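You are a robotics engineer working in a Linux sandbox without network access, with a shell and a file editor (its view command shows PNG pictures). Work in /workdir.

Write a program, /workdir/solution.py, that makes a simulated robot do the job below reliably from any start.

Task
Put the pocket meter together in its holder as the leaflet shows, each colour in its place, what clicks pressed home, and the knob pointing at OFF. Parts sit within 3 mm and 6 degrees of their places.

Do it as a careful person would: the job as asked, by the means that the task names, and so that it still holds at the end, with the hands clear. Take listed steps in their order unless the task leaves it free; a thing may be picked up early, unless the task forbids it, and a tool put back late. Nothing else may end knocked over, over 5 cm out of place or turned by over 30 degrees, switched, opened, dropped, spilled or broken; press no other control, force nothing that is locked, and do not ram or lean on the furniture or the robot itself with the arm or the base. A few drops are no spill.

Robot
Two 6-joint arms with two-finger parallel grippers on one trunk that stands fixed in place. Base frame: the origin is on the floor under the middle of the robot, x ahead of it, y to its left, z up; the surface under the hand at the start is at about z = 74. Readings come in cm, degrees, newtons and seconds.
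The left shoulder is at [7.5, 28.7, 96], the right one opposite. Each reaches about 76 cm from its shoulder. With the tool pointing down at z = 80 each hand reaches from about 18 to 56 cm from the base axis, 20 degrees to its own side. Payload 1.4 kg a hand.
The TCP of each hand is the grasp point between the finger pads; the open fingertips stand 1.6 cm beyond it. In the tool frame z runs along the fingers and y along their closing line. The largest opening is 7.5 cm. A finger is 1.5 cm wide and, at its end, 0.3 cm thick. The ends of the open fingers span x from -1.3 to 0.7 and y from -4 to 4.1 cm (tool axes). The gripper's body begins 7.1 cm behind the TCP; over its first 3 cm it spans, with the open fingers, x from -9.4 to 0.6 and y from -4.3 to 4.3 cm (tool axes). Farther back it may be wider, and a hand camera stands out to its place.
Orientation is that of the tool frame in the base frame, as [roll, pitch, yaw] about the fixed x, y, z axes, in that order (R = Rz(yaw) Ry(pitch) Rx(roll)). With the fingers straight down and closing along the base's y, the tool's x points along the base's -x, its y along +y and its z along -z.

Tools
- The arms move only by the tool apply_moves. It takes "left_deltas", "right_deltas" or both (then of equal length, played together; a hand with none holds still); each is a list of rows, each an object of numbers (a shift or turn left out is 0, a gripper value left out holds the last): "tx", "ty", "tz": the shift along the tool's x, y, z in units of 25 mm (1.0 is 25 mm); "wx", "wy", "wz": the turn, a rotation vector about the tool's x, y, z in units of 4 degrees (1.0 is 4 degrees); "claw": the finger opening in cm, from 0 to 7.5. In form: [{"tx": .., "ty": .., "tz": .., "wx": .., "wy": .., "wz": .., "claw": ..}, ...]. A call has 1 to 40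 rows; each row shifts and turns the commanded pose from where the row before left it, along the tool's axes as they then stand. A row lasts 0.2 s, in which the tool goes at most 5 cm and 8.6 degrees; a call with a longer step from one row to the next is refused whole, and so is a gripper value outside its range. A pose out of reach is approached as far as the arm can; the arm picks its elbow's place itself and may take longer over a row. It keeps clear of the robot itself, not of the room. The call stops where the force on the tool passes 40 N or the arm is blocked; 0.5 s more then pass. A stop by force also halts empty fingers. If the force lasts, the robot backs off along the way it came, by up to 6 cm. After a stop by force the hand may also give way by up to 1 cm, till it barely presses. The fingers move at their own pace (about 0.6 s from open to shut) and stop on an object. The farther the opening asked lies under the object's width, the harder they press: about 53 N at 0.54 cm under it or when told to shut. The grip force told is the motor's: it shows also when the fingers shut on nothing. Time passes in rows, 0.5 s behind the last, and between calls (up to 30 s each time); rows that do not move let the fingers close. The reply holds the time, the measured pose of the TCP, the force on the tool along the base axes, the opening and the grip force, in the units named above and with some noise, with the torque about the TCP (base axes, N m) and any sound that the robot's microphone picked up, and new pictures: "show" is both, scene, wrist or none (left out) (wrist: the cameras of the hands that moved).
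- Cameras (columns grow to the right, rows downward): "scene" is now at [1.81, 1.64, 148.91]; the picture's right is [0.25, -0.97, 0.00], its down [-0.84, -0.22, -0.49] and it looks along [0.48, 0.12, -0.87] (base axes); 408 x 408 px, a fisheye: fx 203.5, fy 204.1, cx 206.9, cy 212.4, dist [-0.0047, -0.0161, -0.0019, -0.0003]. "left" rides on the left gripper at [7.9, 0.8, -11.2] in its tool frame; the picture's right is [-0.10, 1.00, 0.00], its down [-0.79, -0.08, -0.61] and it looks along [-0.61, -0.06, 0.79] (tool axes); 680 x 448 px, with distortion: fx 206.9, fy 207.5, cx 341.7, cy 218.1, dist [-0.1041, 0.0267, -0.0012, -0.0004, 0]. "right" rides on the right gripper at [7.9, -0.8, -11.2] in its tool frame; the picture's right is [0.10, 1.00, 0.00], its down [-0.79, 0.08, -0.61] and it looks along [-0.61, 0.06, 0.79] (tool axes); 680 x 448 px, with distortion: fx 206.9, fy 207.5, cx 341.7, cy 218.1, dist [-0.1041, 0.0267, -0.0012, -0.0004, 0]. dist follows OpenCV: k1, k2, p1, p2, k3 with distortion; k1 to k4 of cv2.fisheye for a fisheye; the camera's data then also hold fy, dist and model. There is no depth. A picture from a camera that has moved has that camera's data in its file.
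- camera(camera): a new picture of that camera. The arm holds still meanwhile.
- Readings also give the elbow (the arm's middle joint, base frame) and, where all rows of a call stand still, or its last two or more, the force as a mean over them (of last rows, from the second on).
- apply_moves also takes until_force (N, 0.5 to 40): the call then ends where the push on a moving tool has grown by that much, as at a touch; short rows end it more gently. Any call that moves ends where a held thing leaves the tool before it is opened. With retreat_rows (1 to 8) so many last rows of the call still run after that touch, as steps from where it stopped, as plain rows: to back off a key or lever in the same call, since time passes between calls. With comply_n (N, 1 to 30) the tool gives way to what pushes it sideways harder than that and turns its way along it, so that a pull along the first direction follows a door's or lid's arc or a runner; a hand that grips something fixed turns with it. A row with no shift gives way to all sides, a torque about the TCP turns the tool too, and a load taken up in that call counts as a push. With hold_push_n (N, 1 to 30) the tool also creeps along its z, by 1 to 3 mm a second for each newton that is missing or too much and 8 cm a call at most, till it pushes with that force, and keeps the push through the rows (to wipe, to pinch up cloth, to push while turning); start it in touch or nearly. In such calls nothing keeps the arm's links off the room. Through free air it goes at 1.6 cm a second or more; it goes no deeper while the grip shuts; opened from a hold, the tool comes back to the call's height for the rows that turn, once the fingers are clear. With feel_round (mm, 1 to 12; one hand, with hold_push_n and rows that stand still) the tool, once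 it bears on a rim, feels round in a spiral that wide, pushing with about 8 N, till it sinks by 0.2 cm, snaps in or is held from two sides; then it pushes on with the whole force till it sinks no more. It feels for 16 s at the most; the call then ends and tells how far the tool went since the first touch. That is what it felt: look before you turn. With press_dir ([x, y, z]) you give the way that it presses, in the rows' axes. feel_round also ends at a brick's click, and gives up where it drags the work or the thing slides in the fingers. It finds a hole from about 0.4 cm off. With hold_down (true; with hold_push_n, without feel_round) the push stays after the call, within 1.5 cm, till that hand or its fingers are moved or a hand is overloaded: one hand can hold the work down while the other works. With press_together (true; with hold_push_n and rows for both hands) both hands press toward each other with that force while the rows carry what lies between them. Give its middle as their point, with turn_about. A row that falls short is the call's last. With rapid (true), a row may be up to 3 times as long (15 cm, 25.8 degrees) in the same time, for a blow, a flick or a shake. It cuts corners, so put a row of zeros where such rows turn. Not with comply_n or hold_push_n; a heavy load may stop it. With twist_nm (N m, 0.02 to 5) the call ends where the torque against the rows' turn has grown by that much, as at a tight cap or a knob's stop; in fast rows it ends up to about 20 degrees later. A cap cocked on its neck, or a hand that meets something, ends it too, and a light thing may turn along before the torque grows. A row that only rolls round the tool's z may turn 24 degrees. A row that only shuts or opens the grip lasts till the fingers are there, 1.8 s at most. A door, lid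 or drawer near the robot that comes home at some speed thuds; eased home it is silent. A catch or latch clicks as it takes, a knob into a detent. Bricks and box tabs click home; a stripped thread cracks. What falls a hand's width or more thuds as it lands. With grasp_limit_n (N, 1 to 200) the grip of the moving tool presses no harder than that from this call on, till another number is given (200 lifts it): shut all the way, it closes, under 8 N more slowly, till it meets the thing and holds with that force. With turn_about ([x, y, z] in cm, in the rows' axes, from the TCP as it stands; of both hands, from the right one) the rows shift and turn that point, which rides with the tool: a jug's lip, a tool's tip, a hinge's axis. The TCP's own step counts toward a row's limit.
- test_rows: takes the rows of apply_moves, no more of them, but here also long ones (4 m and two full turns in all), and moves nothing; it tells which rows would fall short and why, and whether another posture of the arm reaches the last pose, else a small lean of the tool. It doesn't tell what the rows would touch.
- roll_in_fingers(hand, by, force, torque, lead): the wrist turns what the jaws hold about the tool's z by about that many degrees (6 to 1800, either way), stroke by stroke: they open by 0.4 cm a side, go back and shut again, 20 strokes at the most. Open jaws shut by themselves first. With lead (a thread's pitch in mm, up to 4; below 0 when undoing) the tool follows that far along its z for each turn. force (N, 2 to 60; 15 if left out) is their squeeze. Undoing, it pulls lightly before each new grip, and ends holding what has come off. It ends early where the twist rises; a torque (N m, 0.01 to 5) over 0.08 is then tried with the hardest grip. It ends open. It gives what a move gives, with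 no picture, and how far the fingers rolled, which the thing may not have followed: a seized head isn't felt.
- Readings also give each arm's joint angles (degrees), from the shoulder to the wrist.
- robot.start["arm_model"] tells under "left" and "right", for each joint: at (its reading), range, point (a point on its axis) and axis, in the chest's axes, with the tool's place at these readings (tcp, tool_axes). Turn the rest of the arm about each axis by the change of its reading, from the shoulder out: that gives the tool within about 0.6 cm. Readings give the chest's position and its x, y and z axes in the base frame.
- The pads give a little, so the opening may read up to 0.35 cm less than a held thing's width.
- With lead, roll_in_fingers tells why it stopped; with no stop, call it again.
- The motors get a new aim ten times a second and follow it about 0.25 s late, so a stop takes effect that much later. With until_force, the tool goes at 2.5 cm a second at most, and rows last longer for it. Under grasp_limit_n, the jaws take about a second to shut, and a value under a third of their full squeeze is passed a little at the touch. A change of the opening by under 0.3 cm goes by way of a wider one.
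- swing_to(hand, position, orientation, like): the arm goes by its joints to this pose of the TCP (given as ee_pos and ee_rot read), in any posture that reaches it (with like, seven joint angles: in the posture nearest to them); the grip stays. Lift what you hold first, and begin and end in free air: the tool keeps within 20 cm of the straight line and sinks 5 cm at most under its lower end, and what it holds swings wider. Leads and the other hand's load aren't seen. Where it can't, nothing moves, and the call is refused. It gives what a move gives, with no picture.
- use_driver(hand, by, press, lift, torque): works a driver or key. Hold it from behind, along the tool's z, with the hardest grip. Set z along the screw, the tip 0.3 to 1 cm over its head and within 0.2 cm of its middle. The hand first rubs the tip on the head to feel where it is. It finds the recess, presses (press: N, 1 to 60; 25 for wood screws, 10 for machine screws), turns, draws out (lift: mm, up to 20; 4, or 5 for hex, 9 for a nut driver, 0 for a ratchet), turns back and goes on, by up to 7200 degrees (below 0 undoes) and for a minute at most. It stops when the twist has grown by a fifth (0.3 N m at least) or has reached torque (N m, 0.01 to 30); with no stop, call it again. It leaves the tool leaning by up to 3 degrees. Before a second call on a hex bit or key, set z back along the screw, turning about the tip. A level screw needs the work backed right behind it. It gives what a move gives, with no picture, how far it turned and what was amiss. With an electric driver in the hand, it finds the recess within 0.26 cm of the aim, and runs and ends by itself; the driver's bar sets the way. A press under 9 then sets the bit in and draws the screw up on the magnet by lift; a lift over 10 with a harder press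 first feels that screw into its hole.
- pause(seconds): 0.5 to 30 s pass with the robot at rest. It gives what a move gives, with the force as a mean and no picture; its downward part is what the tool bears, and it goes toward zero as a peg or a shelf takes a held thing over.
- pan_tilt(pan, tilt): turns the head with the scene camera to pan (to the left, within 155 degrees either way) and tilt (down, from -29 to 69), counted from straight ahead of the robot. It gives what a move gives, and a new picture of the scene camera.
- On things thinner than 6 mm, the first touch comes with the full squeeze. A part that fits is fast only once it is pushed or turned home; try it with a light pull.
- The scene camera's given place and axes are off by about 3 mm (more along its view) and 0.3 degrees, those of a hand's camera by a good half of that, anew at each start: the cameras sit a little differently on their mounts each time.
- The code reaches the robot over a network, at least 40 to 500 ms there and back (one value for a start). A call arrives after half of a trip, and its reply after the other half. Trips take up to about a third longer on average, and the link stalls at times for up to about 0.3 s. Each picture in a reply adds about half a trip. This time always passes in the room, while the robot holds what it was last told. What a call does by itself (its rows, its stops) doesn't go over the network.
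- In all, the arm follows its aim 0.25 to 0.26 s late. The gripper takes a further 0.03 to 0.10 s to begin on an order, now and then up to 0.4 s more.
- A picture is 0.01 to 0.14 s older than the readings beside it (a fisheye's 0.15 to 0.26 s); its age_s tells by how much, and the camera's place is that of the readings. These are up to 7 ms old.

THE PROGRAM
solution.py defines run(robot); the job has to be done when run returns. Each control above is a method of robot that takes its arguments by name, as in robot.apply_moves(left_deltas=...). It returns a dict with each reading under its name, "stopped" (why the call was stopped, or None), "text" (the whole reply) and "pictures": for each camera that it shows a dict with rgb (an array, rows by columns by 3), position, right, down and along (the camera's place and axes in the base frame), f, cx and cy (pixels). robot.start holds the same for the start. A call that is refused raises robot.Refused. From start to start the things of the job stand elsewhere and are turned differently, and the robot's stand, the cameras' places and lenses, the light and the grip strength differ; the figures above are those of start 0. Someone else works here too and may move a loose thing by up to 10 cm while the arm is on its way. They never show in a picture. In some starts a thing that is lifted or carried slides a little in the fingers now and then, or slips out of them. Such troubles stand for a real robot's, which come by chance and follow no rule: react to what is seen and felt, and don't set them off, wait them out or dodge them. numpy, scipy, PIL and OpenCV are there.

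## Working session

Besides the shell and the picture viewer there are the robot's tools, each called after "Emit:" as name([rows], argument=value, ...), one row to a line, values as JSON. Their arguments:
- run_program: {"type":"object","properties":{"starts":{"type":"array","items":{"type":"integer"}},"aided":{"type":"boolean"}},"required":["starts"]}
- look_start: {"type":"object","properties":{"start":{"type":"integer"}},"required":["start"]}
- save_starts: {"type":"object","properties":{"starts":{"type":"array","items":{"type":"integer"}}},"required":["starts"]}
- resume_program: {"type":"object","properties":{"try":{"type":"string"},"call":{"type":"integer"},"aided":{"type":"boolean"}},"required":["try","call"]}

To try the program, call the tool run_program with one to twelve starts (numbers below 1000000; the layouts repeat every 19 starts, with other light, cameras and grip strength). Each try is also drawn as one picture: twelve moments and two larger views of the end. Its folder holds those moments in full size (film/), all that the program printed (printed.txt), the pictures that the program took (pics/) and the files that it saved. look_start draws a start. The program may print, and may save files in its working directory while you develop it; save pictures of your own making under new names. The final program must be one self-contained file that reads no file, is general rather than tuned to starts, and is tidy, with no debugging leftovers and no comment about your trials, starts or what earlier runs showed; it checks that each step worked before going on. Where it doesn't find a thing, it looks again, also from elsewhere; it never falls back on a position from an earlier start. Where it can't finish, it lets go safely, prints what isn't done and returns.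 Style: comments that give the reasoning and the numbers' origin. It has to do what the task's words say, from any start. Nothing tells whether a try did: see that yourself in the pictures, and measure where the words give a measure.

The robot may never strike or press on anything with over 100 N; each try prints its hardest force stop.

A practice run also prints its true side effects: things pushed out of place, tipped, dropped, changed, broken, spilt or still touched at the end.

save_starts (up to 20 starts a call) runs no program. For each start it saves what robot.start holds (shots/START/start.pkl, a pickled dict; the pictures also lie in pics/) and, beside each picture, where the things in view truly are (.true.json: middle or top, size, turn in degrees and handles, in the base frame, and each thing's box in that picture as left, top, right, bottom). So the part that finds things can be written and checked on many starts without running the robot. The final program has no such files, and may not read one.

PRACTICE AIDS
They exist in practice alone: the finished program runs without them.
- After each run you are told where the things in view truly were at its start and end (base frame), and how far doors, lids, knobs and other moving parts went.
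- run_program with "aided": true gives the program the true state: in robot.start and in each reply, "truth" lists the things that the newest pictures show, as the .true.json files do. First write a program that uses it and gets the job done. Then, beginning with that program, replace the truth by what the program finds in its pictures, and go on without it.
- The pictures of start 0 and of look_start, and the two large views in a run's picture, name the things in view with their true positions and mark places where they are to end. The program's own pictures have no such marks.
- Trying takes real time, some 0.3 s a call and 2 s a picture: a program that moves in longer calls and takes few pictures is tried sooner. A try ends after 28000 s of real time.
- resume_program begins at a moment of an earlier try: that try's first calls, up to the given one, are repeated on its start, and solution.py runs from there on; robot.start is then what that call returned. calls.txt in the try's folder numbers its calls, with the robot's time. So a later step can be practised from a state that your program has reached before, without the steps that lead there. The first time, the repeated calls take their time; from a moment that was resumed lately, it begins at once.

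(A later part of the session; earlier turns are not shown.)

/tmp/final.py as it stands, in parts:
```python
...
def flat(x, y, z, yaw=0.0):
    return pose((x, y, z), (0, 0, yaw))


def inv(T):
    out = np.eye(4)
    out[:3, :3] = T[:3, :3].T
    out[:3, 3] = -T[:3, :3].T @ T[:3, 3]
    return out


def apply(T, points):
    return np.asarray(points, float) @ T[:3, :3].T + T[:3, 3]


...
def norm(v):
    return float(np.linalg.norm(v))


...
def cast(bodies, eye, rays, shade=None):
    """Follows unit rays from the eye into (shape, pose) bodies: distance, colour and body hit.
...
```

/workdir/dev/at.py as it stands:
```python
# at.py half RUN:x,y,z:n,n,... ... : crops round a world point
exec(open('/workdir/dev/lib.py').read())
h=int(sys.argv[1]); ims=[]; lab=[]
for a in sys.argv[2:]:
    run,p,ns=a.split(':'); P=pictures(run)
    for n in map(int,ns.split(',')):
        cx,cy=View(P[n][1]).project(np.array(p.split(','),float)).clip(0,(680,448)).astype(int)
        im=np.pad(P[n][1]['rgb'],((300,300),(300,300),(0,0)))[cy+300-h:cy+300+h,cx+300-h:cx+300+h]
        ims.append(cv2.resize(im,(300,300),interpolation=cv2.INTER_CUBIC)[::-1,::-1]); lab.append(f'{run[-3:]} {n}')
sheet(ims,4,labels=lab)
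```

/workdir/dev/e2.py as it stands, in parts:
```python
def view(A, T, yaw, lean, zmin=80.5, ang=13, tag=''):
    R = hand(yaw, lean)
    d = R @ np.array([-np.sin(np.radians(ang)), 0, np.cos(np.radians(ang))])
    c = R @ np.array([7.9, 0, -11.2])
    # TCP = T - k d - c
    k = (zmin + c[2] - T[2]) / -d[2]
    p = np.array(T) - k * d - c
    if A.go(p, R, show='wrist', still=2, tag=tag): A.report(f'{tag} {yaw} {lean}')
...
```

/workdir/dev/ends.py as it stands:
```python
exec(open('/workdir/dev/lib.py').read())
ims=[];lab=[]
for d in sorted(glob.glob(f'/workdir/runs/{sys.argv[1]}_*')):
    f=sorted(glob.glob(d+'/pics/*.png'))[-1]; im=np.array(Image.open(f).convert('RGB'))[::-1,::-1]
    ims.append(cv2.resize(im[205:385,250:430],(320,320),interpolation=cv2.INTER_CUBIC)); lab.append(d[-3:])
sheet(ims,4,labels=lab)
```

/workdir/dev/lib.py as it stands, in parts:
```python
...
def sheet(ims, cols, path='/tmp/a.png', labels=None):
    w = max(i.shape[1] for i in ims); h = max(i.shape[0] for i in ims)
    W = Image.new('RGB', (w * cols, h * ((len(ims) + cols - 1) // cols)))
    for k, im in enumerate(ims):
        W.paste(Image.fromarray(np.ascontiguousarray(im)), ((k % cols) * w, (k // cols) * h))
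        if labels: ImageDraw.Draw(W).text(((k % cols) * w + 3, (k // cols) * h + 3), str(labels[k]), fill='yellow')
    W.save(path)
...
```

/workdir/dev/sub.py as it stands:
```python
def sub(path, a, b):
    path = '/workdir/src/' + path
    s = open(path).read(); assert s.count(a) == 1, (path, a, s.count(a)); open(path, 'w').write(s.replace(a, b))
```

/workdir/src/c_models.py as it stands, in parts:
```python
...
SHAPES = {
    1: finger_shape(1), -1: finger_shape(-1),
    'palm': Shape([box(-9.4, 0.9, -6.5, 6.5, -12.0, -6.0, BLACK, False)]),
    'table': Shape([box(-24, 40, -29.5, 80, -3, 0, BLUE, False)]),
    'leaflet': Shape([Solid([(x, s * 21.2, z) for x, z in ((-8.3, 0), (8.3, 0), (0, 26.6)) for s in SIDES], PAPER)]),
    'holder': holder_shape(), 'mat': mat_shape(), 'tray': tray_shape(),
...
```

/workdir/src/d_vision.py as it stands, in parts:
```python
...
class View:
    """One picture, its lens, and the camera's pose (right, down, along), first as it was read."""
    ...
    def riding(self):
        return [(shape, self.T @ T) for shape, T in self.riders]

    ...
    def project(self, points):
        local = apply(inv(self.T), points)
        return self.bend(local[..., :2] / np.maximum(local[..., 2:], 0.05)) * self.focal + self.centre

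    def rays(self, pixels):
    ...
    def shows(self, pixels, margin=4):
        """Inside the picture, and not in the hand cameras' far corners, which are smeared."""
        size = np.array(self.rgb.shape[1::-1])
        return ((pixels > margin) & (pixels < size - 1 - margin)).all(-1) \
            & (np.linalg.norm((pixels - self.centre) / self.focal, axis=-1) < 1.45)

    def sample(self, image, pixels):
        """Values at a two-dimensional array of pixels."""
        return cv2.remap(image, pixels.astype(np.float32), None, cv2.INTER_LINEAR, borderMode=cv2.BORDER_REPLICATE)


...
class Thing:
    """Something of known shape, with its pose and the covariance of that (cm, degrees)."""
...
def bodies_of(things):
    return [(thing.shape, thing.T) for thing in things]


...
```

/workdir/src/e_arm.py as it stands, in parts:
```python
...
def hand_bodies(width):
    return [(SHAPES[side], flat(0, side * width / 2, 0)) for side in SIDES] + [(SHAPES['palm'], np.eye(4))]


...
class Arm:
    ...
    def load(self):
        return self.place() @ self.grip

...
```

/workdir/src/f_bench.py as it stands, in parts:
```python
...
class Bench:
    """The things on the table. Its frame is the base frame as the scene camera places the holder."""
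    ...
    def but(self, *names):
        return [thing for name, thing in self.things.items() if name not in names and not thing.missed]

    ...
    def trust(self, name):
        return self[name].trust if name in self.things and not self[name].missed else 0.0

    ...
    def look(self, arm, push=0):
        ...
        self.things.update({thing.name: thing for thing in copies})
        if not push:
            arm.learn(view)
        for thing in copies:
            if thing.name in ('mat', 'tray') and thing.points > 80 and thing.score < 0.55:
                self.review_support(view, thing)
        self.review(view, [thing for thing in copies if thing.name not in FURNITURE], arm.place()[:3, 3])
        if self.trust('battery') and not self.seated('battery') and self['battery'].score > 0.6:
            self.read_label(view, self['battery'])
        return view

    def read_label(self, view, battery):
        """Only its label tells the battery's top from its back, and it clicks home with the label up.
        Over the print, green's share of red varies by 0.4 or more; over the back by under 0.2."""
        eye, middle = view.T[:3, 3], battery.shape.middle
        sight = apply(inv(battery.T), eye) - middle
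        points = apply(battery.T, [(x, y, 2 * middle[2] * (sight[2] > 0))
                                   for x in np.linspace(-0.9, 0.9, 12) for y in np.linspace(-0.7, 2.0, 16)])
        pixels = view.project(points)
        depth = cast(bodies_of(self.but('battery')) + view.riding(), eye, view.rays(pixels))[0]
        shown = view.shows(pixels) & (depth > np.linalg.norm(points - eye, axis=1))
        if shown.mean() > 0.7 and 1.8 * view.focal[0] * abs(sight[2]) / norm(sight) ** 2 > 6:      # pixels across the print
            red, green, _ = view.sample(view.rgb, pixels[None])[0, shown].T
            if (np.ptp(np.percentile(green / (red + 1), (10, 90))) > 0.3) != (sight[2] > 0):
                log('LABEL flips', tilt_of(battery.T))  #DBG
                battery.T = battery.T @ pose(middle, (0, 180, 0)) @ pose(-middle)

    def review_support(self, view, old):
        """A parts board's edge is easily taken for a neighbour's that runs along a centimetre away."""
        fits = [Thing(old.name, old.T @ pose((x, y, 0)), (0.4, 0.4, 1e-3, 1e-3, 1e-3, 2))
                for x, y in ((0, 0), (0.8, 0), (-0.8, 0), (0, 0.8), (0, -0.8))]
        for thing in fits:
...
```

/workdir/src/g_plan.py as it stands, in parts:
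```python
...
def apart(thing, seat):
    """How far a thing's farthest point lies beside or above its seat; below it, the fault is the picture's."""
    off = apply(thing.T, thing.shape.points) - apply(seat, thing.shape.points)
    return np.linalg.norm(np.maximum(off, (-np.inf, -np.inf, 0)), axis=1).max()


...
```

Emit:
run_program(starts=[380,381,382,383,384,385,386,387,388,389,390,391])

```text
start 380: the program ran to its end; ended at 540 s after 346 calls; force stops 0; side effects: none; picture: runs/050_start380/film.png
truly, at the start (base frame, cm): meter board middle [52.6, 20.1, 77.1], turned -84.0 degrees; display block middle [54.9, -2.6, 75.5], turned 58.0 degrees; switch rotor middle [48.5, -9.8, 75.5], turned -81.0 degrees; block battery middle [44.7, -3.9, 75.6], turned -67.0 degrees; white fuse middle [39.8, -8.0, 75.9], turned -87.0 degrees; orange fuse middle [39.6, -4.0, 75.9], turned -87.0 degrees; white button middle [37.3, -10.8, 75.5], turned -28.0 degrees; black button middle [42.1, -10.2, 75.5], turned -180.0 degrees; meter front shell middle [51.6, 28.8, 75.7], turned -84.0 degrees; range knob middle [50.5, -14.9, 76.0], turned -87.0 degrees; black socket collar middle [58.8, -9.1, 75.3], turned 147.0 degrees; red socket collar middle [54.2, -16.9, 75.3], turned -162.0 degrees; meter back shell middle [48.5, 8.0, 75.8], turned -90.0 degrees; parts board middle [48.1, -9.5, 75.0], turned -87.0 degrees; parts board middle [52.1, 24.6, 74.9], turned -84.0 degrees; folded grey t-shirt middle [46.9, -38.7, 76.9], turned -89.0 degrees
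truly, at the end (base frame, cm): meter board middle [48.5, 8.0, 77.9], turned -90.0 degrees; display block middle [52.6, 8.0, 77.5], turned 90.0 degrees; white button middle [55.1, 9.3, 78.3], turned 1.0 degrees; meter front shell middle [48.5, 8.0, 77.7], turned -90.0 degrees; range knob middle [49.1, 8.0, 79.0], turned -90.0 degrees; black socket collar middle [41.9, 9.3, 79.1], turned -175.0 degrees; red socket collar middle [41.9, 6.7, 79.1], turned -119.0 degrees; remote control middle [34.5, -60.5, 74.8], turned -88.0 degrees; folded grey t-shirt middle [46.9, -38.7, 76.9], turned -89.0 degrees; folded grey t-shirt middle [47.6, -38.4, 74.9], turned -91.0 degrees; mended tuner middle [50.3, -60.0, 74.9], turned -2.0 degrees; parts board middle [52.1, 24.6, 74.9], turned -84.0 degrees
The meter is together, with the knob at OFF.

start 381: the program ran to its end; ended at 634 s after 331 calls; force stops 0; side effects: none; picture: runs/050_start381/film.png
truly, at the start (base frame, cm): meter board middle [34.3, 15.0, 77.1], turned -107.0 degrees; display block middle [45.8, -17.9, 75.5], turned -96.0 degrees; switch rotor middle [36.4, -8.2, 75.5], turned -29.0 degrees; block battery middle [47.9, -8.1, 75.6], turned 68.0 degrees; white fuse middle [30.1, -9.8, 75.9], turned -96.0 degrees; orange fuse middle [30.5, -5.8, 75.9], turned -96.0 degrees; white button middle [40.6, -14.7, 75.5], turned 62.0 degrees; black button middle [26.3, -19.4, 75.5], turned 36.0 degrees; meter front shell middle [36.9, 23.3, 75.7], turned -107.0 degrees; range knob middle [32.5, -18.0, 75.9], turned -45.0 degrees; black socket collar middle [37.3, -14.1, 75.3], turned -175.0 degrees; red socket collar middle [28.0, -16.3, 75.3], turned 21.0 degrees; parts board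 middle [38.1, -12.6, 75.0], turned -96.0 degrees; parts board middle [35.7, 19.3, 74.9], turned -107.0 degrees; meter back shell middle [43.5, 3.0, 75.8], turned -90.0 degrees; folded grey t-shirt middle [41.9, -43.7, 76.9], turned -89.0 degrees
truly, at the end (base frame, cm): meter board middle [43.4, 3.0, 77.9], turned -90.0 degrees; display block middle [47.6, 3.0, 77.5], turned -90.0 degrees; white button middle [50.0, 4.3, 78.3], turned 78.0 degrees; black button middle [50.0, 1.7, 78.3], turned 65.0 degrees; meter front shell middle [43.5, 3.0, 77.7], turned -90.0 degrees; range knob middle [44.1, 3.0, 79.0], turned -90.0 degrees; black socket collar middle [36.9, 4.3, 79.1], turned -163.0 degrees; red socket collar middle [36.9, 1.7, 79.1], turned 37.0 degrees; folded grey t-shirt middle [41.9, -43.7, 76.9], turned -89.0 degrees; folded grey t-shirt middle [42.6, -43.4, 74.9], turned -91.0 degrees; remote control middle [29.5, -65.5, 74.8], turned -88.0 degrees; mended tuner middle [45.3, -65.0, 74.9], turned -2.0 degrees; parts board middle [35.7, 19.3, 74.9], turned -107.0 degrees; battery pack middle [55.7, -68.0, 74.8], turned -94.0 degrees; parts board middle [38.1, -12.6, 75.0], turned -96.0 degrees
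The meter is together, with the knob at OFF.

start 382: the program ran to its end; ended at 568 s after 335 calls; force stops 0; side effects: none; picture: runs/050_start382/film.png
truly, at the start (base frame, cm): meter board middle [31.8, 20.7, 77.1], turned -87.0 degrees; display block middle [41.6, -15.8, 76.1], turned 21.0 degrees; switch rotor middle [41.3, -3.0, 75.5], turned 38.0 degrees; block battery middle [46.0, -5.2, 75.6], turned -92.0 degrees; white fuse middle [29.5, -7.5, 75.9], turned -92.0 degrees; orange fuse middle [29.6, -3.5, 75.9], turned -92.0 degrees; white button middle [32.8, -18.2, 75.5], turned 70.0 degrees; black button middle [33.4, -6.3, 75.5], turned 87.0 degrees; meter front shell middle [31.4, 29.4, 75.7], turned -87.0 degrees; range knob middle [39.1, -9.1, 75.9], turned -126.0 degrees; black socket collar middle [32.8, -13.5, 75.3], turned 59.0 degrees; red socket collar middle [34.1, -10.0, 75.3], turned -92.0 degrees; meter back shell middle [38.5, 8.0, 75.8], turned -90.0 degrees; parts board middle [37.6, -9.7, 75.0], turned -92.0 degrees; parts board middle [31.6, 25.2, 74.9], turned -87.0 degrees; folded grey t-shirt middle [36.9, -38.7, 76.9], turned -89.0 degrees
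truly, at the end (base frame, cm): meter board middle [38.4, 8.0, 77.9], turned -90.0 degrees; display block middle [42.6, 8.1, 77.5], turned 90.0 degrees; white button middle [45.0, 9.4, 78.3], turned 103.0 degrees; black button middle [45.0, 6.8, 78.3], turned 117.0 degrees; meter front shell middle [38.5, 8.0, 77.7], turned -90.0 degrees; range knob middle [39.1, 8.0, 79.0], turned -90.0 degrees; black socket collar middle [31.9, 9.3, 79.1], turned 90.0 degrees; red socket collar middle [31.9, 6.7, 79.1], turned -83.0 degrees; folded grey t-shirt middle [36.9, -38.7, 76.9], turned -89.0 degrees; remote control middle [24.5, -60.5, 74.8], turned -88.0 degrees; folded grey t-shirt middle [37.6, -38.4, 74.9], turned -91.0 degrees; mended tuner middle [40.3, -60.0, 74.9], turned -2.0 degrees; parts board middle [31.6, 25.2, 74.9], turned -87.0 degrees; battery pack middle [50.7, -63.0, 74.8], turned -94.0 degrees
The meter is together, with the knob at OFF.

start 383: the program ran to its end; ended at 593 s after 327 calls; force stops 0; side effects: none; picture: runs/050_start383/film.png
truly, at the start (base frame, cm): meter board middle [41.2, 27.0, 77.1], turned -104.0 degrees; display block middle [51.7, -11.2, 75.5], turned 10.0 degrees; switch rotor middle [51.0, -6.8, 75.5], turned 7.0 degrees; block battery middle [43.1, -0.4, 75.6], turned 59.0 degrees; white fuse middle [33.9, -1.8, 75.9], turned -88.0 degrees; orange fuse middle [33.8, 2.2, 75.9], turned -88.0 degrees; white button middle [33.6, -10.4, 75.5], turned -88.0 degrees; black button middle [33.5, -6.2, 75.5], turned -88.0 degrees; meter front shell middle [43.3, 35.4, 75.7], turned -104.0 degrees; range knob middle [44.4, -9.0, 76.0], turned -88.0 degrees; black socket collar middle [36.8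, -10.5, 75.3], turned -164.0 degrees; red socket collar middle [51.9, 3.5, 75.3], turned 53.0 degrees; folded grey t-shirt middle [36.9, -33.7, 76.9], turned -89.0 degrees; meter back shell middle [38.5, 13.0, 75.8], turned -90.0 degrees; remote control middle [24.5, -55.5, 74.8], turned -88.0 degrees; folded grey t-shirt middle [37.6, -33.4, 74.9], turned -91.0 degrees
truly, at the end (base frame, cm): meter board middle [38.5, 13.0, 77.9], turned -90.0 degrees; display block middle [42.7, 13.0, 77.5], turned 90.0 degrees; white button middle [45.1, 14.3, 78.3], turned -59.0 degrees; black button middle [45.1, 11.7, 78.3], turned -54.0 degrees; meter front shell middle [38.5, 13.0, 77.7], turned -90.0 degrees; range knob middle [39.1, 13.0, 79.0], turned -90.0 degrees; black socket collar middle [31.9, 14.3, 79.1], turned -134.0 degrees; red socket collar middle [31.9, 11.7, 79.1], turned 25.0 degrees; remote control middle [24.5, -55.5, 74.8], turned -88.0 degrees; folded grey t-shirt middle [36.9, -33.7, 76.9], turned -89.0 degrees; mended tuner middle [40.3, -55.0, 74.9], turned -2.0 degrees; folded grey t-shirt middle [37.6, -33.4, 74.9], turned -91.0 degrees; parts board middle [42.3, 31.4, 74.9], turned -104.0 degrees; battery pack middle [50.7, -58.0, 74.8], turned -94.0 degrees; meter back shell middle [38.5, 13.0, 75.8], turned -90.0 degrees
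Pressed and seen in place, but with no click heard: battery.
The meter is together, with the knob at OFF.

start 384: the program ran to its end; ended at 688 s after 396 calls; force stops 0; side effects: none; picture: runs/050_start384/film.png
truly, at the start (base frame, cm): meter board middle [41.2, 22.3, 77.1], turned -87.0 degrees; display block middle [42.6, -11.9, 75.5], turned 36.0 degrees; switch rotor middle [32.5, 1.1, 75.5], turned -14.0 degrees; block battery middle [41.8, -0.7, 75.6], turned -90.0 degrees; white fuse middle [25.4, -3.3, 75.9], turned -90.0 degrees; orange fuse middle [25.4, 0.7, 75.9], turned -90.0 degrees; white button middle [28.1, -7.2, 75.5], turned 160.0 degrees; black button middle [22.9, -10.5, 75.5], turned -32.0 degrees; meter front shell middle [40.8, 31.0, 75.7], turned -87.0 degrees; range knob middle [35.7, -8.3, 75.9], turned 35.0 degrees; black socket collar middle [37.8, -4.3, 75.3], turned -3.0 degrees; red socket collar middle [34.0, -4.5, 75.3], turned 77.0 degrees; parts board middle [33.6, -5.4, 75.0], turned -90.0 degrees; meter back shell middle [38.5, 13.0, 75.8], turned -90.0 degrees; parts board middle [41.0, 26.8, 74.9], turned -87.0 degrees; folded grey t-shirt middle [36.9, -33.7, 76.9], turned -89.0 degrees
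truly, at the end (base frame, cm): meter board middle [38.4, 13.0, 77.9], turned -90.0 degrees; display block middle [42.6, 13.0, 77.5], turned 90.0 degrees; white button middle [45.0, 14.3, 78.3], turned -157.0 degrees; black button middle [45.0, 11.7, 78.3], turned 25.0 degrees; meter front shell middle [38.5, 13.0, 77.7], turned -90.0 degrees; range knob middle [39.1, 13.0, 79.0], turned -89.0 degrees; black socket collar middle [31.9, 14.3, 79.1], turned 8.0 degrees; red socket collar middle [31.9, 11.7, 79.1], turned 92.0 degrees; remote control middle [24.5, -55.5, 74.8], turned -88.0 degrees; folded grey t-shirt middle [36.9, -33.7, 76.9], turned -89.0 degrees; mended tuner middle [40.4, -55.0, 74.9], turned -2.0 degrees; folded grey t-shirt middle [37.6, -33.4, 74.9], turned -91.0 degrees; parts board middle [41.0, 26.8, 74.9], turned -87.0 degrees; battery pack middle [50.7, -58.0, 74.8], turned -94.0 degrees; meter back shell middle [38.5, 13.0, 75.8], turned -90.0 degrees
The meter is together, with the knob at OFF.

start 385: the program ran to its end; ended at 504 s after 315 calls; force stops 0; side effects: none; picture: runs/050_start385/film.png
truly, at the start (base frame, cm): meter board middle [46.4, 24.9, 77.1], turned -97.0 degrees; display block middle [58.2, -13.0, 75.5], turned -167.0 degrees; switch rotor middle [47.6, -0.8, 75.5], turned 138.0 degrees; block battery middle [55.9, -3.4, 75.6], turned 0.0 degrees; white fuse middle [42.4, -2.8, 75.9], turned -91.0 degrees; orange fuse middle [42.4, 1.2, 75.9], turned -91.0 degrees; white button middle [46.0, 3.6, 75.5], turned -67.0 degrees; black button middle [41.5, 3.7, 75.5], turned -173.0 degrees; meter front shell middle [47.4, 33.6, 75.7], turned -97.0 degrees; range knob middle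 [52.5, -10.4, 76.0], turned -91.0 degrees; black socket collar middle [41.7, -5.2, 75.3], turned 92.0 degrees; red socket collar middle [53.5, 2.8, 75.3], turned 129.0 degrees; parts board middle [46.9, 29.4, 74.9], turned -97.0 degrees; meter back shell middle [53.5, 13.0, 75.8], turned -90.0 degrees; parts board middle [50.6, -4.9, 75.0], turned -91.0 degrees; folded grey t-shirt middle [51.9, -33.7, 76.9], turned -89.0 degrees
truly, at the end (base frame, cm): meter board middle [53.5, 13.0, 77.9], turned -90.0 degrees; display block middle [57.7, 13.0, 77.5], turned -90.0 degrees; white button middle [60.1, 14.3, 78.3], turned -53.0 degrees; black button middle [60.1, 11.7, 78.3], turned -158.0 degrees; meter front shell middle [53.5, 13.0, 77.7], turned -90.0 degrees; range knob middle [54.1, 13.0, 79.0], turned -90.0 degrees; black socket collar middle [46.9, 14.3, 79.1], turned 123.0 degrees; red socket collar middle [46.9, 11.7, 79.1], turned 143.0 degrees; remote control middle [39.5, -55.5, 74.8], turned -88.0 degrees; folded grey t-shirt middle [51.9, -33.7, 76.9], turned -89.0 degrees; parts board middle [46.9, 29.4, 74.9], turned -97.0 degrees; folded grey t-shirt middle [52.6, -33.4, 74.9], turned -91.0 degrees; mended tuner middle [55.3, -55.0, 74.9], turned -2.0 degrees
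The meter is together, with the knob at OFF.

start 386: the program ran to its end; ended at 473 s after 291 calls; force stops 0; side effects: none; picture: runs/050_start386/film.png
truly, at the start (base frame, cm): meter board middle [37.5, 27.3, 77.1], turned -102.0 degrees; display block middle [50.2, -7.5, 75.5], turned -82.0 degrees; switch rotor middle [37.7, -10.5, 75.5], turned 128.0 degrees; block battery middle [49.0, 1.7, 75.6], turned -82.0 degrees; white fuse middle [33.1, -3.2, 75.9], turned -82.0 degrees; orange fuse middle [32.6, 0.7, 75.9], turned -82.0 degrees; white button middle [42.3, -4.4, 75.5], turned -91.0 degrees; black button middle [45.5, -2.1, 75.5], turned -164.0 degrees; meter front shell middle [39.3, 35.8, 75.7], turned -102.0 degrees; range knob middle [44.2, -9.3, 76.0], turned -82.0 degrees; black socket collar middle [38.5, 3.5, 75.3], turned -33.0 degrees; red socket collar middle [38.1, -5.0, 75.3], turned -82.0 degrees; meter back shell middle [38.5, 13.0, 75.8], turned -90.0 degrees; parts board middle [41.5, -4.1, 75.0], turned -82.0 degrees; parts board middle [38.5, 31.7, 74.9], turned -102.0 degrees; folded grey t-shirt middle [36.9, -33.7, 76.9], turned -89.0 degrees
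truly, at the end (base frame, cm): meter board middle [38.4, 13.1, 77.9], turned -90.0 degrees; display block middle [42.6, 13.1, 77.5], turned -90.0 degrees; white button middle [45.0, 14.4, 78.3], turned -60.0 degrees; black button middle [45.0, 11.8, 78.3], turned -146.0 degrees; meter front shell middle [38.5, 13.0, 77.7], turned -90.0 degrees; range knob middle [39.1, 13.0, 79.0], turned -90.0 degrees; black socket collar middle [31.9, 14.4, 79.1], turned -20.0 degrees; red socket collar middle [31.9, 11.8, 79.1], turned -67.0 degrees; remote control middle [24.5, -55.5, 74.8], turned -88.0 degrees; folded grey t-shirt middle [36.9, -33.7, 76.9], turned -89.0 degrees; mended tuner middle [40.3, -55.0, 74.9], turned -2.0 degrees; folded grey t-shirt middle [37.6, -33.4, 74.9], turned -91.0 degrees; parts board middle [38.5, 31.7, 74.9], turned -102.0 degrees; battery pack middle [50.7, -58.0, 74.8], turned -94.0 degrees; meter back shell middle [38.5, 13.0, 75.8], turned -90.0 degrees
The meter is together, with the knob at OFF.

start 387: the program ran to its end; ended at 587 s after 313 calls; force stops 0; side effects: none; picture: runs/050_start387/film.png
truly, at the start (base frame, cm): meter board middle [47.5, 15.8, 77.1], turned -80.0 degrees; display block middle [50.7, -14.9, 75.5], turned -21.0 degrees; switch rotor middle [38.2, -12.4, 75.5], turned 29.0 degrees; block battery middle [49.5, -7.2, 75.6], turned -87.0 degrees; white fuse middle [33.3, -10.8, 75.9], turned -87.0 degrees; orange fuse middle [33.1, -6.8, 75.9], turned -87.0 degrees; white button middle [39.7, -20.2, 75.5], turned 15.0 degrees; black button middle [32.2, -18.9, 75.5], turned -72.0 degrees; meter front shell middle [45.9, 24.4, 75.7], turned -80.0 degrees; range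 knob middle [43.8, -17.8, 76.0], turned -87.0 degrees; black socket collar middle [37.8, -6.9, 75.3], turned 2.0 degrees; red socket collar middle [44.7, -14.0, 75.3], turned -120.0 degrees; parts board middle [41.6, -12.4, 75.0], turned -87.0 degrees; meter back shell middle [48.5, 3.0, 75.8], turned -90.0 degrees; parts board middle [46.7, 20.2, 74.9], turned -80.0 degrees; folded grey t-shirt middle [46.9, -43.7, 76.9], turned -89.0 degrees
truly, at the end (base frame, cm): meter board middle [48.5, 3.0, 77.9], turned -90.0 degrees; display block middle [52.7, 3.0, 77.5], turned -90.0 degrees; white button middle [55.1, 4.3, 78.3], turned 30.0 degrees; black button middle [55.1, 1.7, 78.3], turned -42.0 degrees; meter front shell middle [48.5, 3.0, 77.7], turned -90.0 degrees; range knob middle [49.1, 3.0, 79.0], turned -90.0 degrees; black socket collar middle [41.9, 4.3, 79.1], turned 15.0 degrees; red socket collar middle [41.9, 1.7, 79.1], turned -88.0 degrees; folded grey t-shirt middle [46.9, -43.7, 76.9], turned -89.0 degrees; remote control middle [34.5, -65.5, 74.8], turned -88.0 degrees; folded grey t-shirt middle [47.6, -43.4, 74.9], turned -91.0 degrees; mended tuner middle [50.3, -65.0, 74.9], turned -2.0 degrees; parts board middle [46.7, 20.2, 74.9], turned -80.0 degrees
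The meter is together, with the knob at OFF.

start 388: the program ran to its end; ended at 583 s after 301 calls; force stops 0; side effects: none; picture: runs/050_start388/film.png
truly, at the start (base frame, cm): meter board middle [47.8, 17.7, 77.1], turned -91.0 degrees; display block middle [50.7, -10.3, 75.5], turned -107.0 degrees; switch rotor middle [44.1, -3.8, 75.5], turned -86.0 degrees; block battery middle [50.3, -3.6, 75.6], turned -86.0 degrees; white fuse middle [34.1, -7.4, 75.9], turned -86.0 degrees; orange fuse middle [33.8, -3.4, 75.9], turned -86.0 degrees; white button middle [40.7, -9.0, 75.5], turned 39.0 degrees; black button middle [35.5, -9.9, 75.5], turned -175.0 degrees; meter front shell middle [47.9, 26.4, 75.7], turned -91.0 degrees; range knob middle [34.4, -14.9, 75.9], turned 79.0 degrees; black socket collar middle [39.2, -14.1, 75.3], turned -86.0 degrees; red socket collar middle [40.1, -5.1, 75.3], turned -113.0 degrees; parts board middle [42.4, -8.9, 75.0], turned -86.0 degrees; parts board middle [47.9, 22.2, 74.9], turned -91.0 degrees; meter back shell middle [53.5, 8.0, 75.8], turned -90.0 degrees; folded grey t-shirt middle [51.9, -38.7, 76.9], turned -89.0 degrees
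truly, at the end (base frame, cm): meter board middle [53.5, 8.0, 77.9], turned -90.0 degrees; display block middle [57.6, 8.0, 77.5], turned -90.0 degrees; white button middle [60.0, 9.3, 78.3], turned 69.0 degrees; black button middle [60.1, 6.7, 78.3], turned -160.0 degrees; meter front shell middle [53.5, 8.0, 77.7], turned -90.0 degrees; range knob middle [54.1, 8.0, 79.0], turned -90.0 degrees; black socket collar middle [46.9, 9.3, 79.1], turned -69.0 degrees; red socket collar middle [46.9, 6.7, 79.1], turned -100.0 degrees; remote control middle [39.5, -60.5, 74.8], turned -88.0 degrees; folded grey t-shirt middle [51.9, -38.7, 76.9], turned -89.0 degrees; folded grey t-shirt middle [52.6, -38.4, 74.9], turned -91.0 degrees; mended tuner middle [55.3, -60.0, 74.9], turned -2.0 degrees; parts board middle [47.9, 22.2, 74.9], turned -91.0 degrees
The meter is together, with the knob at OFF.

start 389: the program ran to its end; ended at 638 s after 396 calls; force stops 0; side effects: none; picture: runs/050_start389/film.png
truly, at the start (base frame, cm): meter board middle [53.5, 29.5, 77.1], turned -90.0 degrees; display block middle [50.2, -4.8, 75.5], turned -49.0 degrees; switch rotor middle [38.7, -4.5, 75.5], turned 158.0 degrees; block battery middle [52.2, 5.4, 75.6], turned -96.0 degrees; white fuse middle [35.6, 4.2, 75.9], turned -96.0 degrees; orange fuse middle [36.0, 8.2, 75.9], turned -96.0 degrees; white button middle [34.7, -0.7, 75.5], turned -91.0 degrees; black button middle [38.6, 10.6, 75.5], turned -37.0 degrees; meter front shell middle [53.5, 38.2, 75.7], turned -90.0 degrees; range knob middle [41.6, 0.2, 75.9], turned 3.0 degrees; black socket collar middle [46.1, 0.6, 75.3], turned 120.0 degrees; red socket collar middle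 [51.6, 0.5, 75.3], turned 125.0 degrees; parts board middle [43.5, 1.4, 75.0], turned -96.0 degrees; meter back shell middle [53.5, 18.0, 75.8], turned -90.0 degrees; parts board middle [53.5, 34.0, 74.9], turned -90.0 degrees; folded grey t-shirt middle [51.9, -28.7, 76.9], turned -89.0 degrees
truly, at the end (base frame, cm): meter board middle [53.4, 18.1, 77.9], turned -90.0 degrees; display block middle [57.6, 18.1, 77.5], turned -90.0 degrees; white button middle [60.0, 19.4, 78.3], turned -61.0 degrees; black button middle [60.0, 16.8, 78.3], turned -17.0 degrees; meter front shell middle [53.5, 18.1, 77.7], turned -90.0 degrees; range knob middle [54.1, 18.1, 79.0], turned -89.0 degrees; black socket collar middle [46.9, 19.3, 79.1], turned 134.0 degrees; red socket collar middle [46.9, 16.7, 79.1], turned 138.0 degrees; remote control middle [39.5, -50.5, 74.8], turned -88.0 degrees; mended tuner middle [55.4, -50.0, 74.9], turned -2.0 degrees; folded grey t-shirt middle [51.9, -28.7, 76.9], turned -89.0 degrees; parts board middle [53.5, 34.0, 74.9], turned -90.0 degrees; folded grey t-shirt middle [52.6, -28.4, 74.9], turned -91.0 degrees
The meter is together, with the knob at OFF.

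start 390: the program ran to its end; ended at 595 s after 333 calls; force stops 0; side effects: none; picture: runs/050_start390/film.png
truly, at the start (base frame, cm): meter board middle [50.6, 16.5, 77.1], turned -75.0 degrees; display block middle [60.1, -15.8, 75.5], turned 10.0 degrees; switch rotor middle [52.6, -11.2, 75.5], turned -88.0 degrees; block battery middle [59.8, -9.7, 75.6], turned -43.0 degrees; white fuse middle [42.3, -12.7, 75.9], turned -88.0 degrees; orange fuse middle [42.1, -8.7, 75.9], turned -88.0 degrees; black button middle [43.4, -20.6, 75.5], turned 33.0 degrees; meter front shell middle [48.4, 24.9, 75.7], turned -75.0 degrees; range knob middle [52.3, -16.1, 75.9], turned -11.0 degrees; black socket collar middle [47.0, -6.9, 75.3], turned -67.0 degrees; red socket collar middle [61.0, -20.3, 75.3], turned 139.0 degrees; parts board middle [50.5, -14.4, 75.0], turned -88.0 degrees; meter back shell middle [48.5, 3.0, 75.8], turned -90.0 degrees; folded grey t-shirt middle [46.9, -43.7, 76.9], turned -89.0 degrees; folded grey t-shirt middle [47.6, -43.4, 74.9], turned -91.0 degrees; parts board middle [49.4, 20.9, 74.9], turned -75.0 degrees
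truly, at the end (base frame, cm): meter board middle [48.5, 3.0, 77.9], turned -90.0 degrees; display block middle [52.7, 3.0, 77.5], turned 90.0 degrees; switch rotor middle [49.1, 3.0, 77.5], turned -72.0 degrees; white button middle [55.1, 4.3, 78.3], turned 5.0 degrees; black button middle [55.1, 1.7, 78.3], turned 46.0 degrees; meter front shell middle [48.5, 3.0, 77.7], turned -90.0 degrees; range knob middle [49.1, 3.0, 79.0], turned -90.0 degrees; black socket collar middle [41.9, 4.3, 79.1], turned -53.0 degrees; red socket collar middle [41.9, 1.7, 79.1], turned 169.0 degrees; folded grey t-shirt middle [46.9, -43.7, 76.9], turned -89.0 degrees; remote control middle [34.5, -65.5, 74.8], turned -88.0 degrees; folded grey t-shirt middle [47.6, -43.4, 74.9], turned -91.0 degrees; mended tuner middle [50.3, -65.0, 74.9], turned -2.0 degrees; parts board middle [49.4, 20.9, 74.9], turned -75.0 degrees; green plug middle [60.7, 59.4, 74.6], turned 90.0 degrees
The meter is together, with the knob at OFF.

start 391: the program ran to its end; ended at 633 s after 379 calls; force stops 0; side effects: none; picture: runs/050_start391/film.png
truly, at the start (base frame, cm): meter board middle [50.1, 8.2, 77.1], turned -97.0 degrees; display block middle [50.9, -25.8, 76.0], turned 103.0 degrees; switch rotor middle [51.1, -13.4, 75.5], turned -97.0 degrees; block battery middle [57.3, -14.3, 75.6], turned -97.0 degrees; white fuse middle [40.6, -15.0, 75.9], turned -97.0 degrees; orange fuse middle [41.2, -11.1, 75.9], turned -97.0 degrees; white button middle [41.4, -23.8, 75.5], turned -150.0 degrees; meter front shell middle [51.1, 16.9, 75.7], turned -97.0 degrees; range knob middle [45.6, -17.4, 75.9], turned 120.0 degrees; black socket collar middle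 [38.5, -24.7, 75.3], turned 79.0 degrees; red socket collar middle [40.6, -20.1, 75.3], turned -163.0 degrees; parts board middle [48.5, -18.1, 75.0], turned -97.0 degrees; meter back shell middle [48.5, -2.0, 75.8], turned -90.0 degrees; parts board middle [50.6, 12.7, 74.9], turned -97.0 degrees; folded grey t-shirt middle [46.9, -48.7, 76.9], turned -89.0 degrees; folded grey t-shirt middle [47.6, -48.4, 74.9], turned -91.0 degrees
truly, at the end (base frame, cm): meter board middle [48.5, -2.0, 77.9], turned -90.0 degrees; display block middle [52.6, -2.0, 77.5], turned 90.0 degrees; switch rotor middle [49.0, -2.0, 77.5], turned -82.0 degrees; white button middle [55.1, -0.7, 78.3], turned -134.0 degrees; black button middle [55.1, -3.3, 78.3], turned 118.0 degrees; meter front shell middle [48.5, -2.0, 77.7], turned -90.0 degrees; range knob middle [49.1, -2.0, 79.0], turned 90.0 degrees; black socket collar middle [41.9, -0.7, 79.1], turned 112.0 degrees; red socket collar middle [41.9, -3.3, 79.1], turned -149.0 degrees; folded grey t-shirt middle [46.9, -48.7, 76.9], turned -89.0 degrees; folded grey t-shirt middle [47.6, -48.4, 74.9], turned -91.0 degrees; remote control middle [34.5, -70.5, 74.8], turned -88.0 degrees; mended tuner middle [50.4, -70.0, 74.9], turned -2.0 degrees; green plug middle [60.7, 54.5, 74.6], turned 90.0 degrees; parts board middle [48.5, -18.0, 75.0], turned -97.0 degrees
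The meter is together, with the knob at OFF.
```

```bash
cd /workdir && export OMP_NUM_THREADS=1 && python dev/ends.py 050 && echo ok
```

```text
ok
```

View /tmp/a.png

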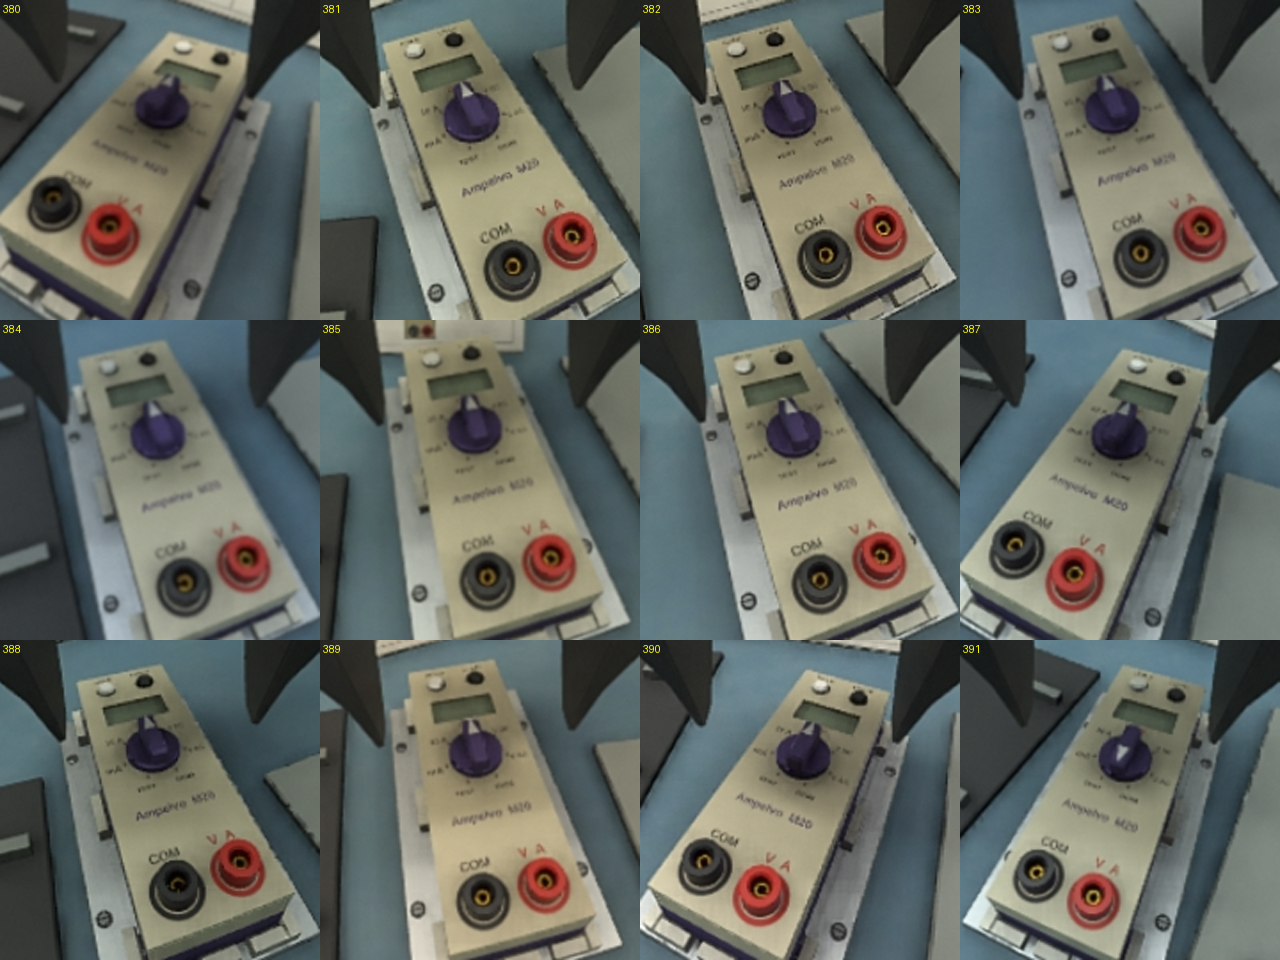

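```bash
cd /workdir && grep -n "def misfit" -A22 src/d_vision.py; ls runs/050_start391; ls runs/050_start391/pics | grep png | tail -42 | tr '\n' ' '; cat dev/ends.py
```

```text
242:def misfit(view, bodies, around):
243-    """How badly the bodies' colours match the picture, over a grid that covers some points."""
244-    pixels = view.project(around)
245-    steps = [np.linspace(low, high, 50) for low, high in zip(pixels.min(0), pixels.max(0))]
246-    pixels = np.stack(np.meshgrid(*steps), -1).reshape(-1, 2)
247-    colours = cast(bodies + view.riding(), view.T[:3, 3], view.rays(pixels))[1] @ CHANNELS.T
248-    apart = np.linalg.norm((view.sample(view.image, pixels[None])[0] - colours) * DAMPED, axis=1)
249-    return np.nansum(np.minimum(apart, 80) * view.shows(pixels))
250-
251-
252-def hunt(view, known, shape, turns, centre, reach):
253-    """Looks within reach of a point for spots that the shape, turned in one of the given ways,
254-    explains better than the known bodies do. Gives (merit, pose), best first; the pose is only
255-    known up to a shift along the line of sight."""
256-    eye = view.T[:3, 3]
257-    distance = norm(centre - eye)
258-    cell = max(0.8 * distance / view.focal[0], shape.radius / 22)
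259-    half = int((shape.radius + shape.size[2] * 0.5) / cell) + 3
260-    span = int(reach / cell)
261-    steps = cell * np.arange(-span - half, span + half + 1)
262-    grid = centre + np.stack(np.meshgrid(steps, steps, [0], indexing='ij'), -1)[:, :, 0]
263-    rays = (grid - eye) / np.linalg.norm(grid - eye, axis=-1, keepdims=True)
264-    pixels = view.project(grid)
calls.txt
film
film.png
pics
printed.txt
solution.py
287_right.png 290_right.png 292_right.png 295_right.png 297_right.png 301_right.png 305_left.png 307_left.png 313_left.png 316_left.png 318_left.png 323_left.png 330_left.png 334_right.png 336_right.png 342_right.png 345_right.png 347_right.png 351_right.png 355_right.png 359_right.png 361_right.png 364_right.png 367_right.png 369_right.png 372_right.png 376_right.png 380_right.png 382_right.png 388_right.png 391_right.png 393_right.png 396_right.png 401_right.png 404_right.png 406_right.png 410_right.png 413_right.png 415_right.png 417_right.png 421_right.png 424_right.png exec(open('/workdir/dev/lib.py').read())
ims=[];lab=[]
for d in sorted(glob.glob(f'/workdir/runs/{sys.argv[1]}_*')):
    f=sorted(glob.glob(d+'/pics/*.png'))[-1]; im=np.array(Image.open(f).convert('RGB'))[::-1,::-1]
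    ims.append(cv2.resize(im[205:385,250:430],(320,320),interpolation=cv2.INTER_CUBIC)); lab.append(d[-3:])
sheet(ims,4,labels=lab)
```

```bash
cd /workdir && export OMP_NUM_THREADS=1 OPENBLAS_NUM_THREADS=1 && python - <<'EOF'
exec(open('dev/sub.py').read())
sub('f_bench.py','''            self.read_label(view, self['battery'])
        return view
''','''            self.read_label(view, self['battery'])
        if self.trust('knob') and self['knob'] in copies and self['knob'].score > 0.5:
            self.read_arrow(view, self['knob'])
        return view

    def in_sight(self, view, name, points):
        """The pixels of points on a thing, and which of them nothing else hides."""
        eye, pixels = view.T[:3, 3], view.project(points)
        depth = cast(bodies_of(self.but(name)) + view.riding(), eye, view.rays(pixels))[0]
        return pixels, view.shows(pixels) & (depth > np.linalg.norm(points - eye, axis=1))

    def read_arrow(self, view, knob):
        """Only its arrow tells the knob's ends apart. It shows about twice the green of the bare end."""
        top = knob.shape.size[2]
        sight = apply(inv(knob.T), view.T[:3, 3]) - (0, 0, top)
        points = [(end * x, y, top) for end in (1, -1) for x in (0.45, 0.6, 0.75) for y in (-0.1, 0, 0.1)]
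        pixels, shown = self.in_sight(view, 'knob', apply(knob.T, points))
        if shown.all() and 0.58 * view.focal[0] * sight[2] / norm(sight) ** 2 > 3:      # pixels across the arrow
            ahead, behind = np.median(view.sample(view.rgb, pixels[None])[0, :, 1].reshape(2, -1), axis=1)
            log('ARROW', float(ahead / behind), float(0.58 * view.focal[0] * sight[2] / norm(sight) ** 2))  #DBG
            if behind > 1.4 * ahead:
                knob.T = knob.T @ flat(0, 0, 0, 180)
''')
sub('f_bench.py','''        eye, middle = view.T[:3, 3], battery.shape.middle
        sight = apply(inv(battery.T), eye) - middle
''','''        middle = battery.shape.middle
        sight = apply(inv(battery.T), view.T[:3, 3]) - middle
''')
sub('f_bench.py','''        pixels = view.project(points)
        depth = cast(bodies_of(self.but('battery')) + view.riding(), eye, view.rays(pixels))[0]
        shown = view.shows(pixels) & (depth > np.linalg.norm(points - eye, axis=1))
''','''        pixels, shown = self.in_sight(view, 'battery', points)
''')
EOF
cat > /tmp/ta.py <<'EOF'
exec(open('/workdir/dev/lib.py').read())
R=[]
def log(*a):
    if a[0]=='ARROW': R.append(a[1:]+(n,))
for f in sorted(glob.glob('/tmp/looks_*.pkl'))[-16:]:
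    L=pickle.load(open(f,'rb')); R=[]
    for n,l in list(L.items()):
        if 'knob' not in l['things'] or 'pic' not in l: continue
        v=View({**l['pic'],'rgb':l['rgb']}); v.T=l['T']; v.riders=[(s,inv(l['mount'])@T) for s,T in hand_bodies(l['width'])]
        if l['held']: v.riders.append((SHAPES[l['held']],inv(l['mount'])@l['grip']))
        b=Bench(); b.things={k:Thing(k,T) for k,(T,sd) in l['things'].items()}
        b.read_arrow(v,b['knob'])
        if 'battery' in b.things and n<40: b.read_label(v,b['battery'])
    r=np.array(R)
    if len(r): print(f[11:-4],len(r),np.percentile(r[:,0],(0,5,50,100)).round(2),r[r[:,0]<1.4].round(1).tolist()[:5],flush=True)
EOF
timeout 100 python /tmp/ta.py; python dev/at.py 60 050_start391:45.6,-17.4,76:14 2>&1 | tail -1; python - <<'EOF'
exec(open('/workdir/dev/lib.py').read())
fs=sorted(glob.glob('/workdir/runs/050_start391/pics/*_right.png')); ims=[];lab=[]
for f in fs[1:4]+[f for f in fs if 330<int(f.split('/')[-1][:3])<383]:
    im=np.array(Image.open(f).convert('RGB'))[::-1,::-1]; ims.append(cv2.resize(im[190:400,235:445],(280,280),interpolation=cv2.INTER_CUBIC)); lab.append(f.split('/')[-1][:3])
sheet(ims[:16],4,labels=lab[:16])
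EOF
```

```text
040_start292 5 [2.15 2.16 2.23 2.61] []
040_start293 10 [2.85 2.9  3.05 3.32] []
040_start299 14 [2.19 2.19 2.44 3.29] []
043_start324 17 [2.55 2.56 2.73 3.16] []
043_start325 15 [2.22 2.29 2.56 3.04] []
043_start328 7 [2.77 2.77 3.06 3.16] []
043_start329 8 [2.72 2.79 2.99 3.21] []
043_start332 14 [2.   2.12 2.62 2.95] []
043_start333 9 [2.44 2.5  2.67 2.76] []
043_start334 16 [2.34 2.41 2.78 3.32] []
043_start335 23 [0.92 0.92 2.42 3.  ] [[1.0, 6.0, 205.0], [0.9, 9.5, 207.0], [0.9, 10.6, 214.0], [0.9, 4.7, 228.0], [1.0, 5.7, 230.0]]
043_start339 39 [2.26 2.51 3.   3.17] []
043_start340 11 [2.5  2.51 2.99 3.72] []
043_start341 8 [2.54 2.56 2.68 2.97] []
046_start357 14 [2.33 2.34 2.54 3.03] []
047_start371 15 [0.84 0.86 1.01 2.92] [[1.0, 5.9, 214.0], [1.0, 5.9, 216.0], [0.9, 5.7, 220.0], [1.0, 8.0, 235.0], [1.0, 10.9, 237.0]]
FileNotFoundError: [Errno 2] No such file or directory: '/workdir/runs/050_start391/calls.pkl'
```

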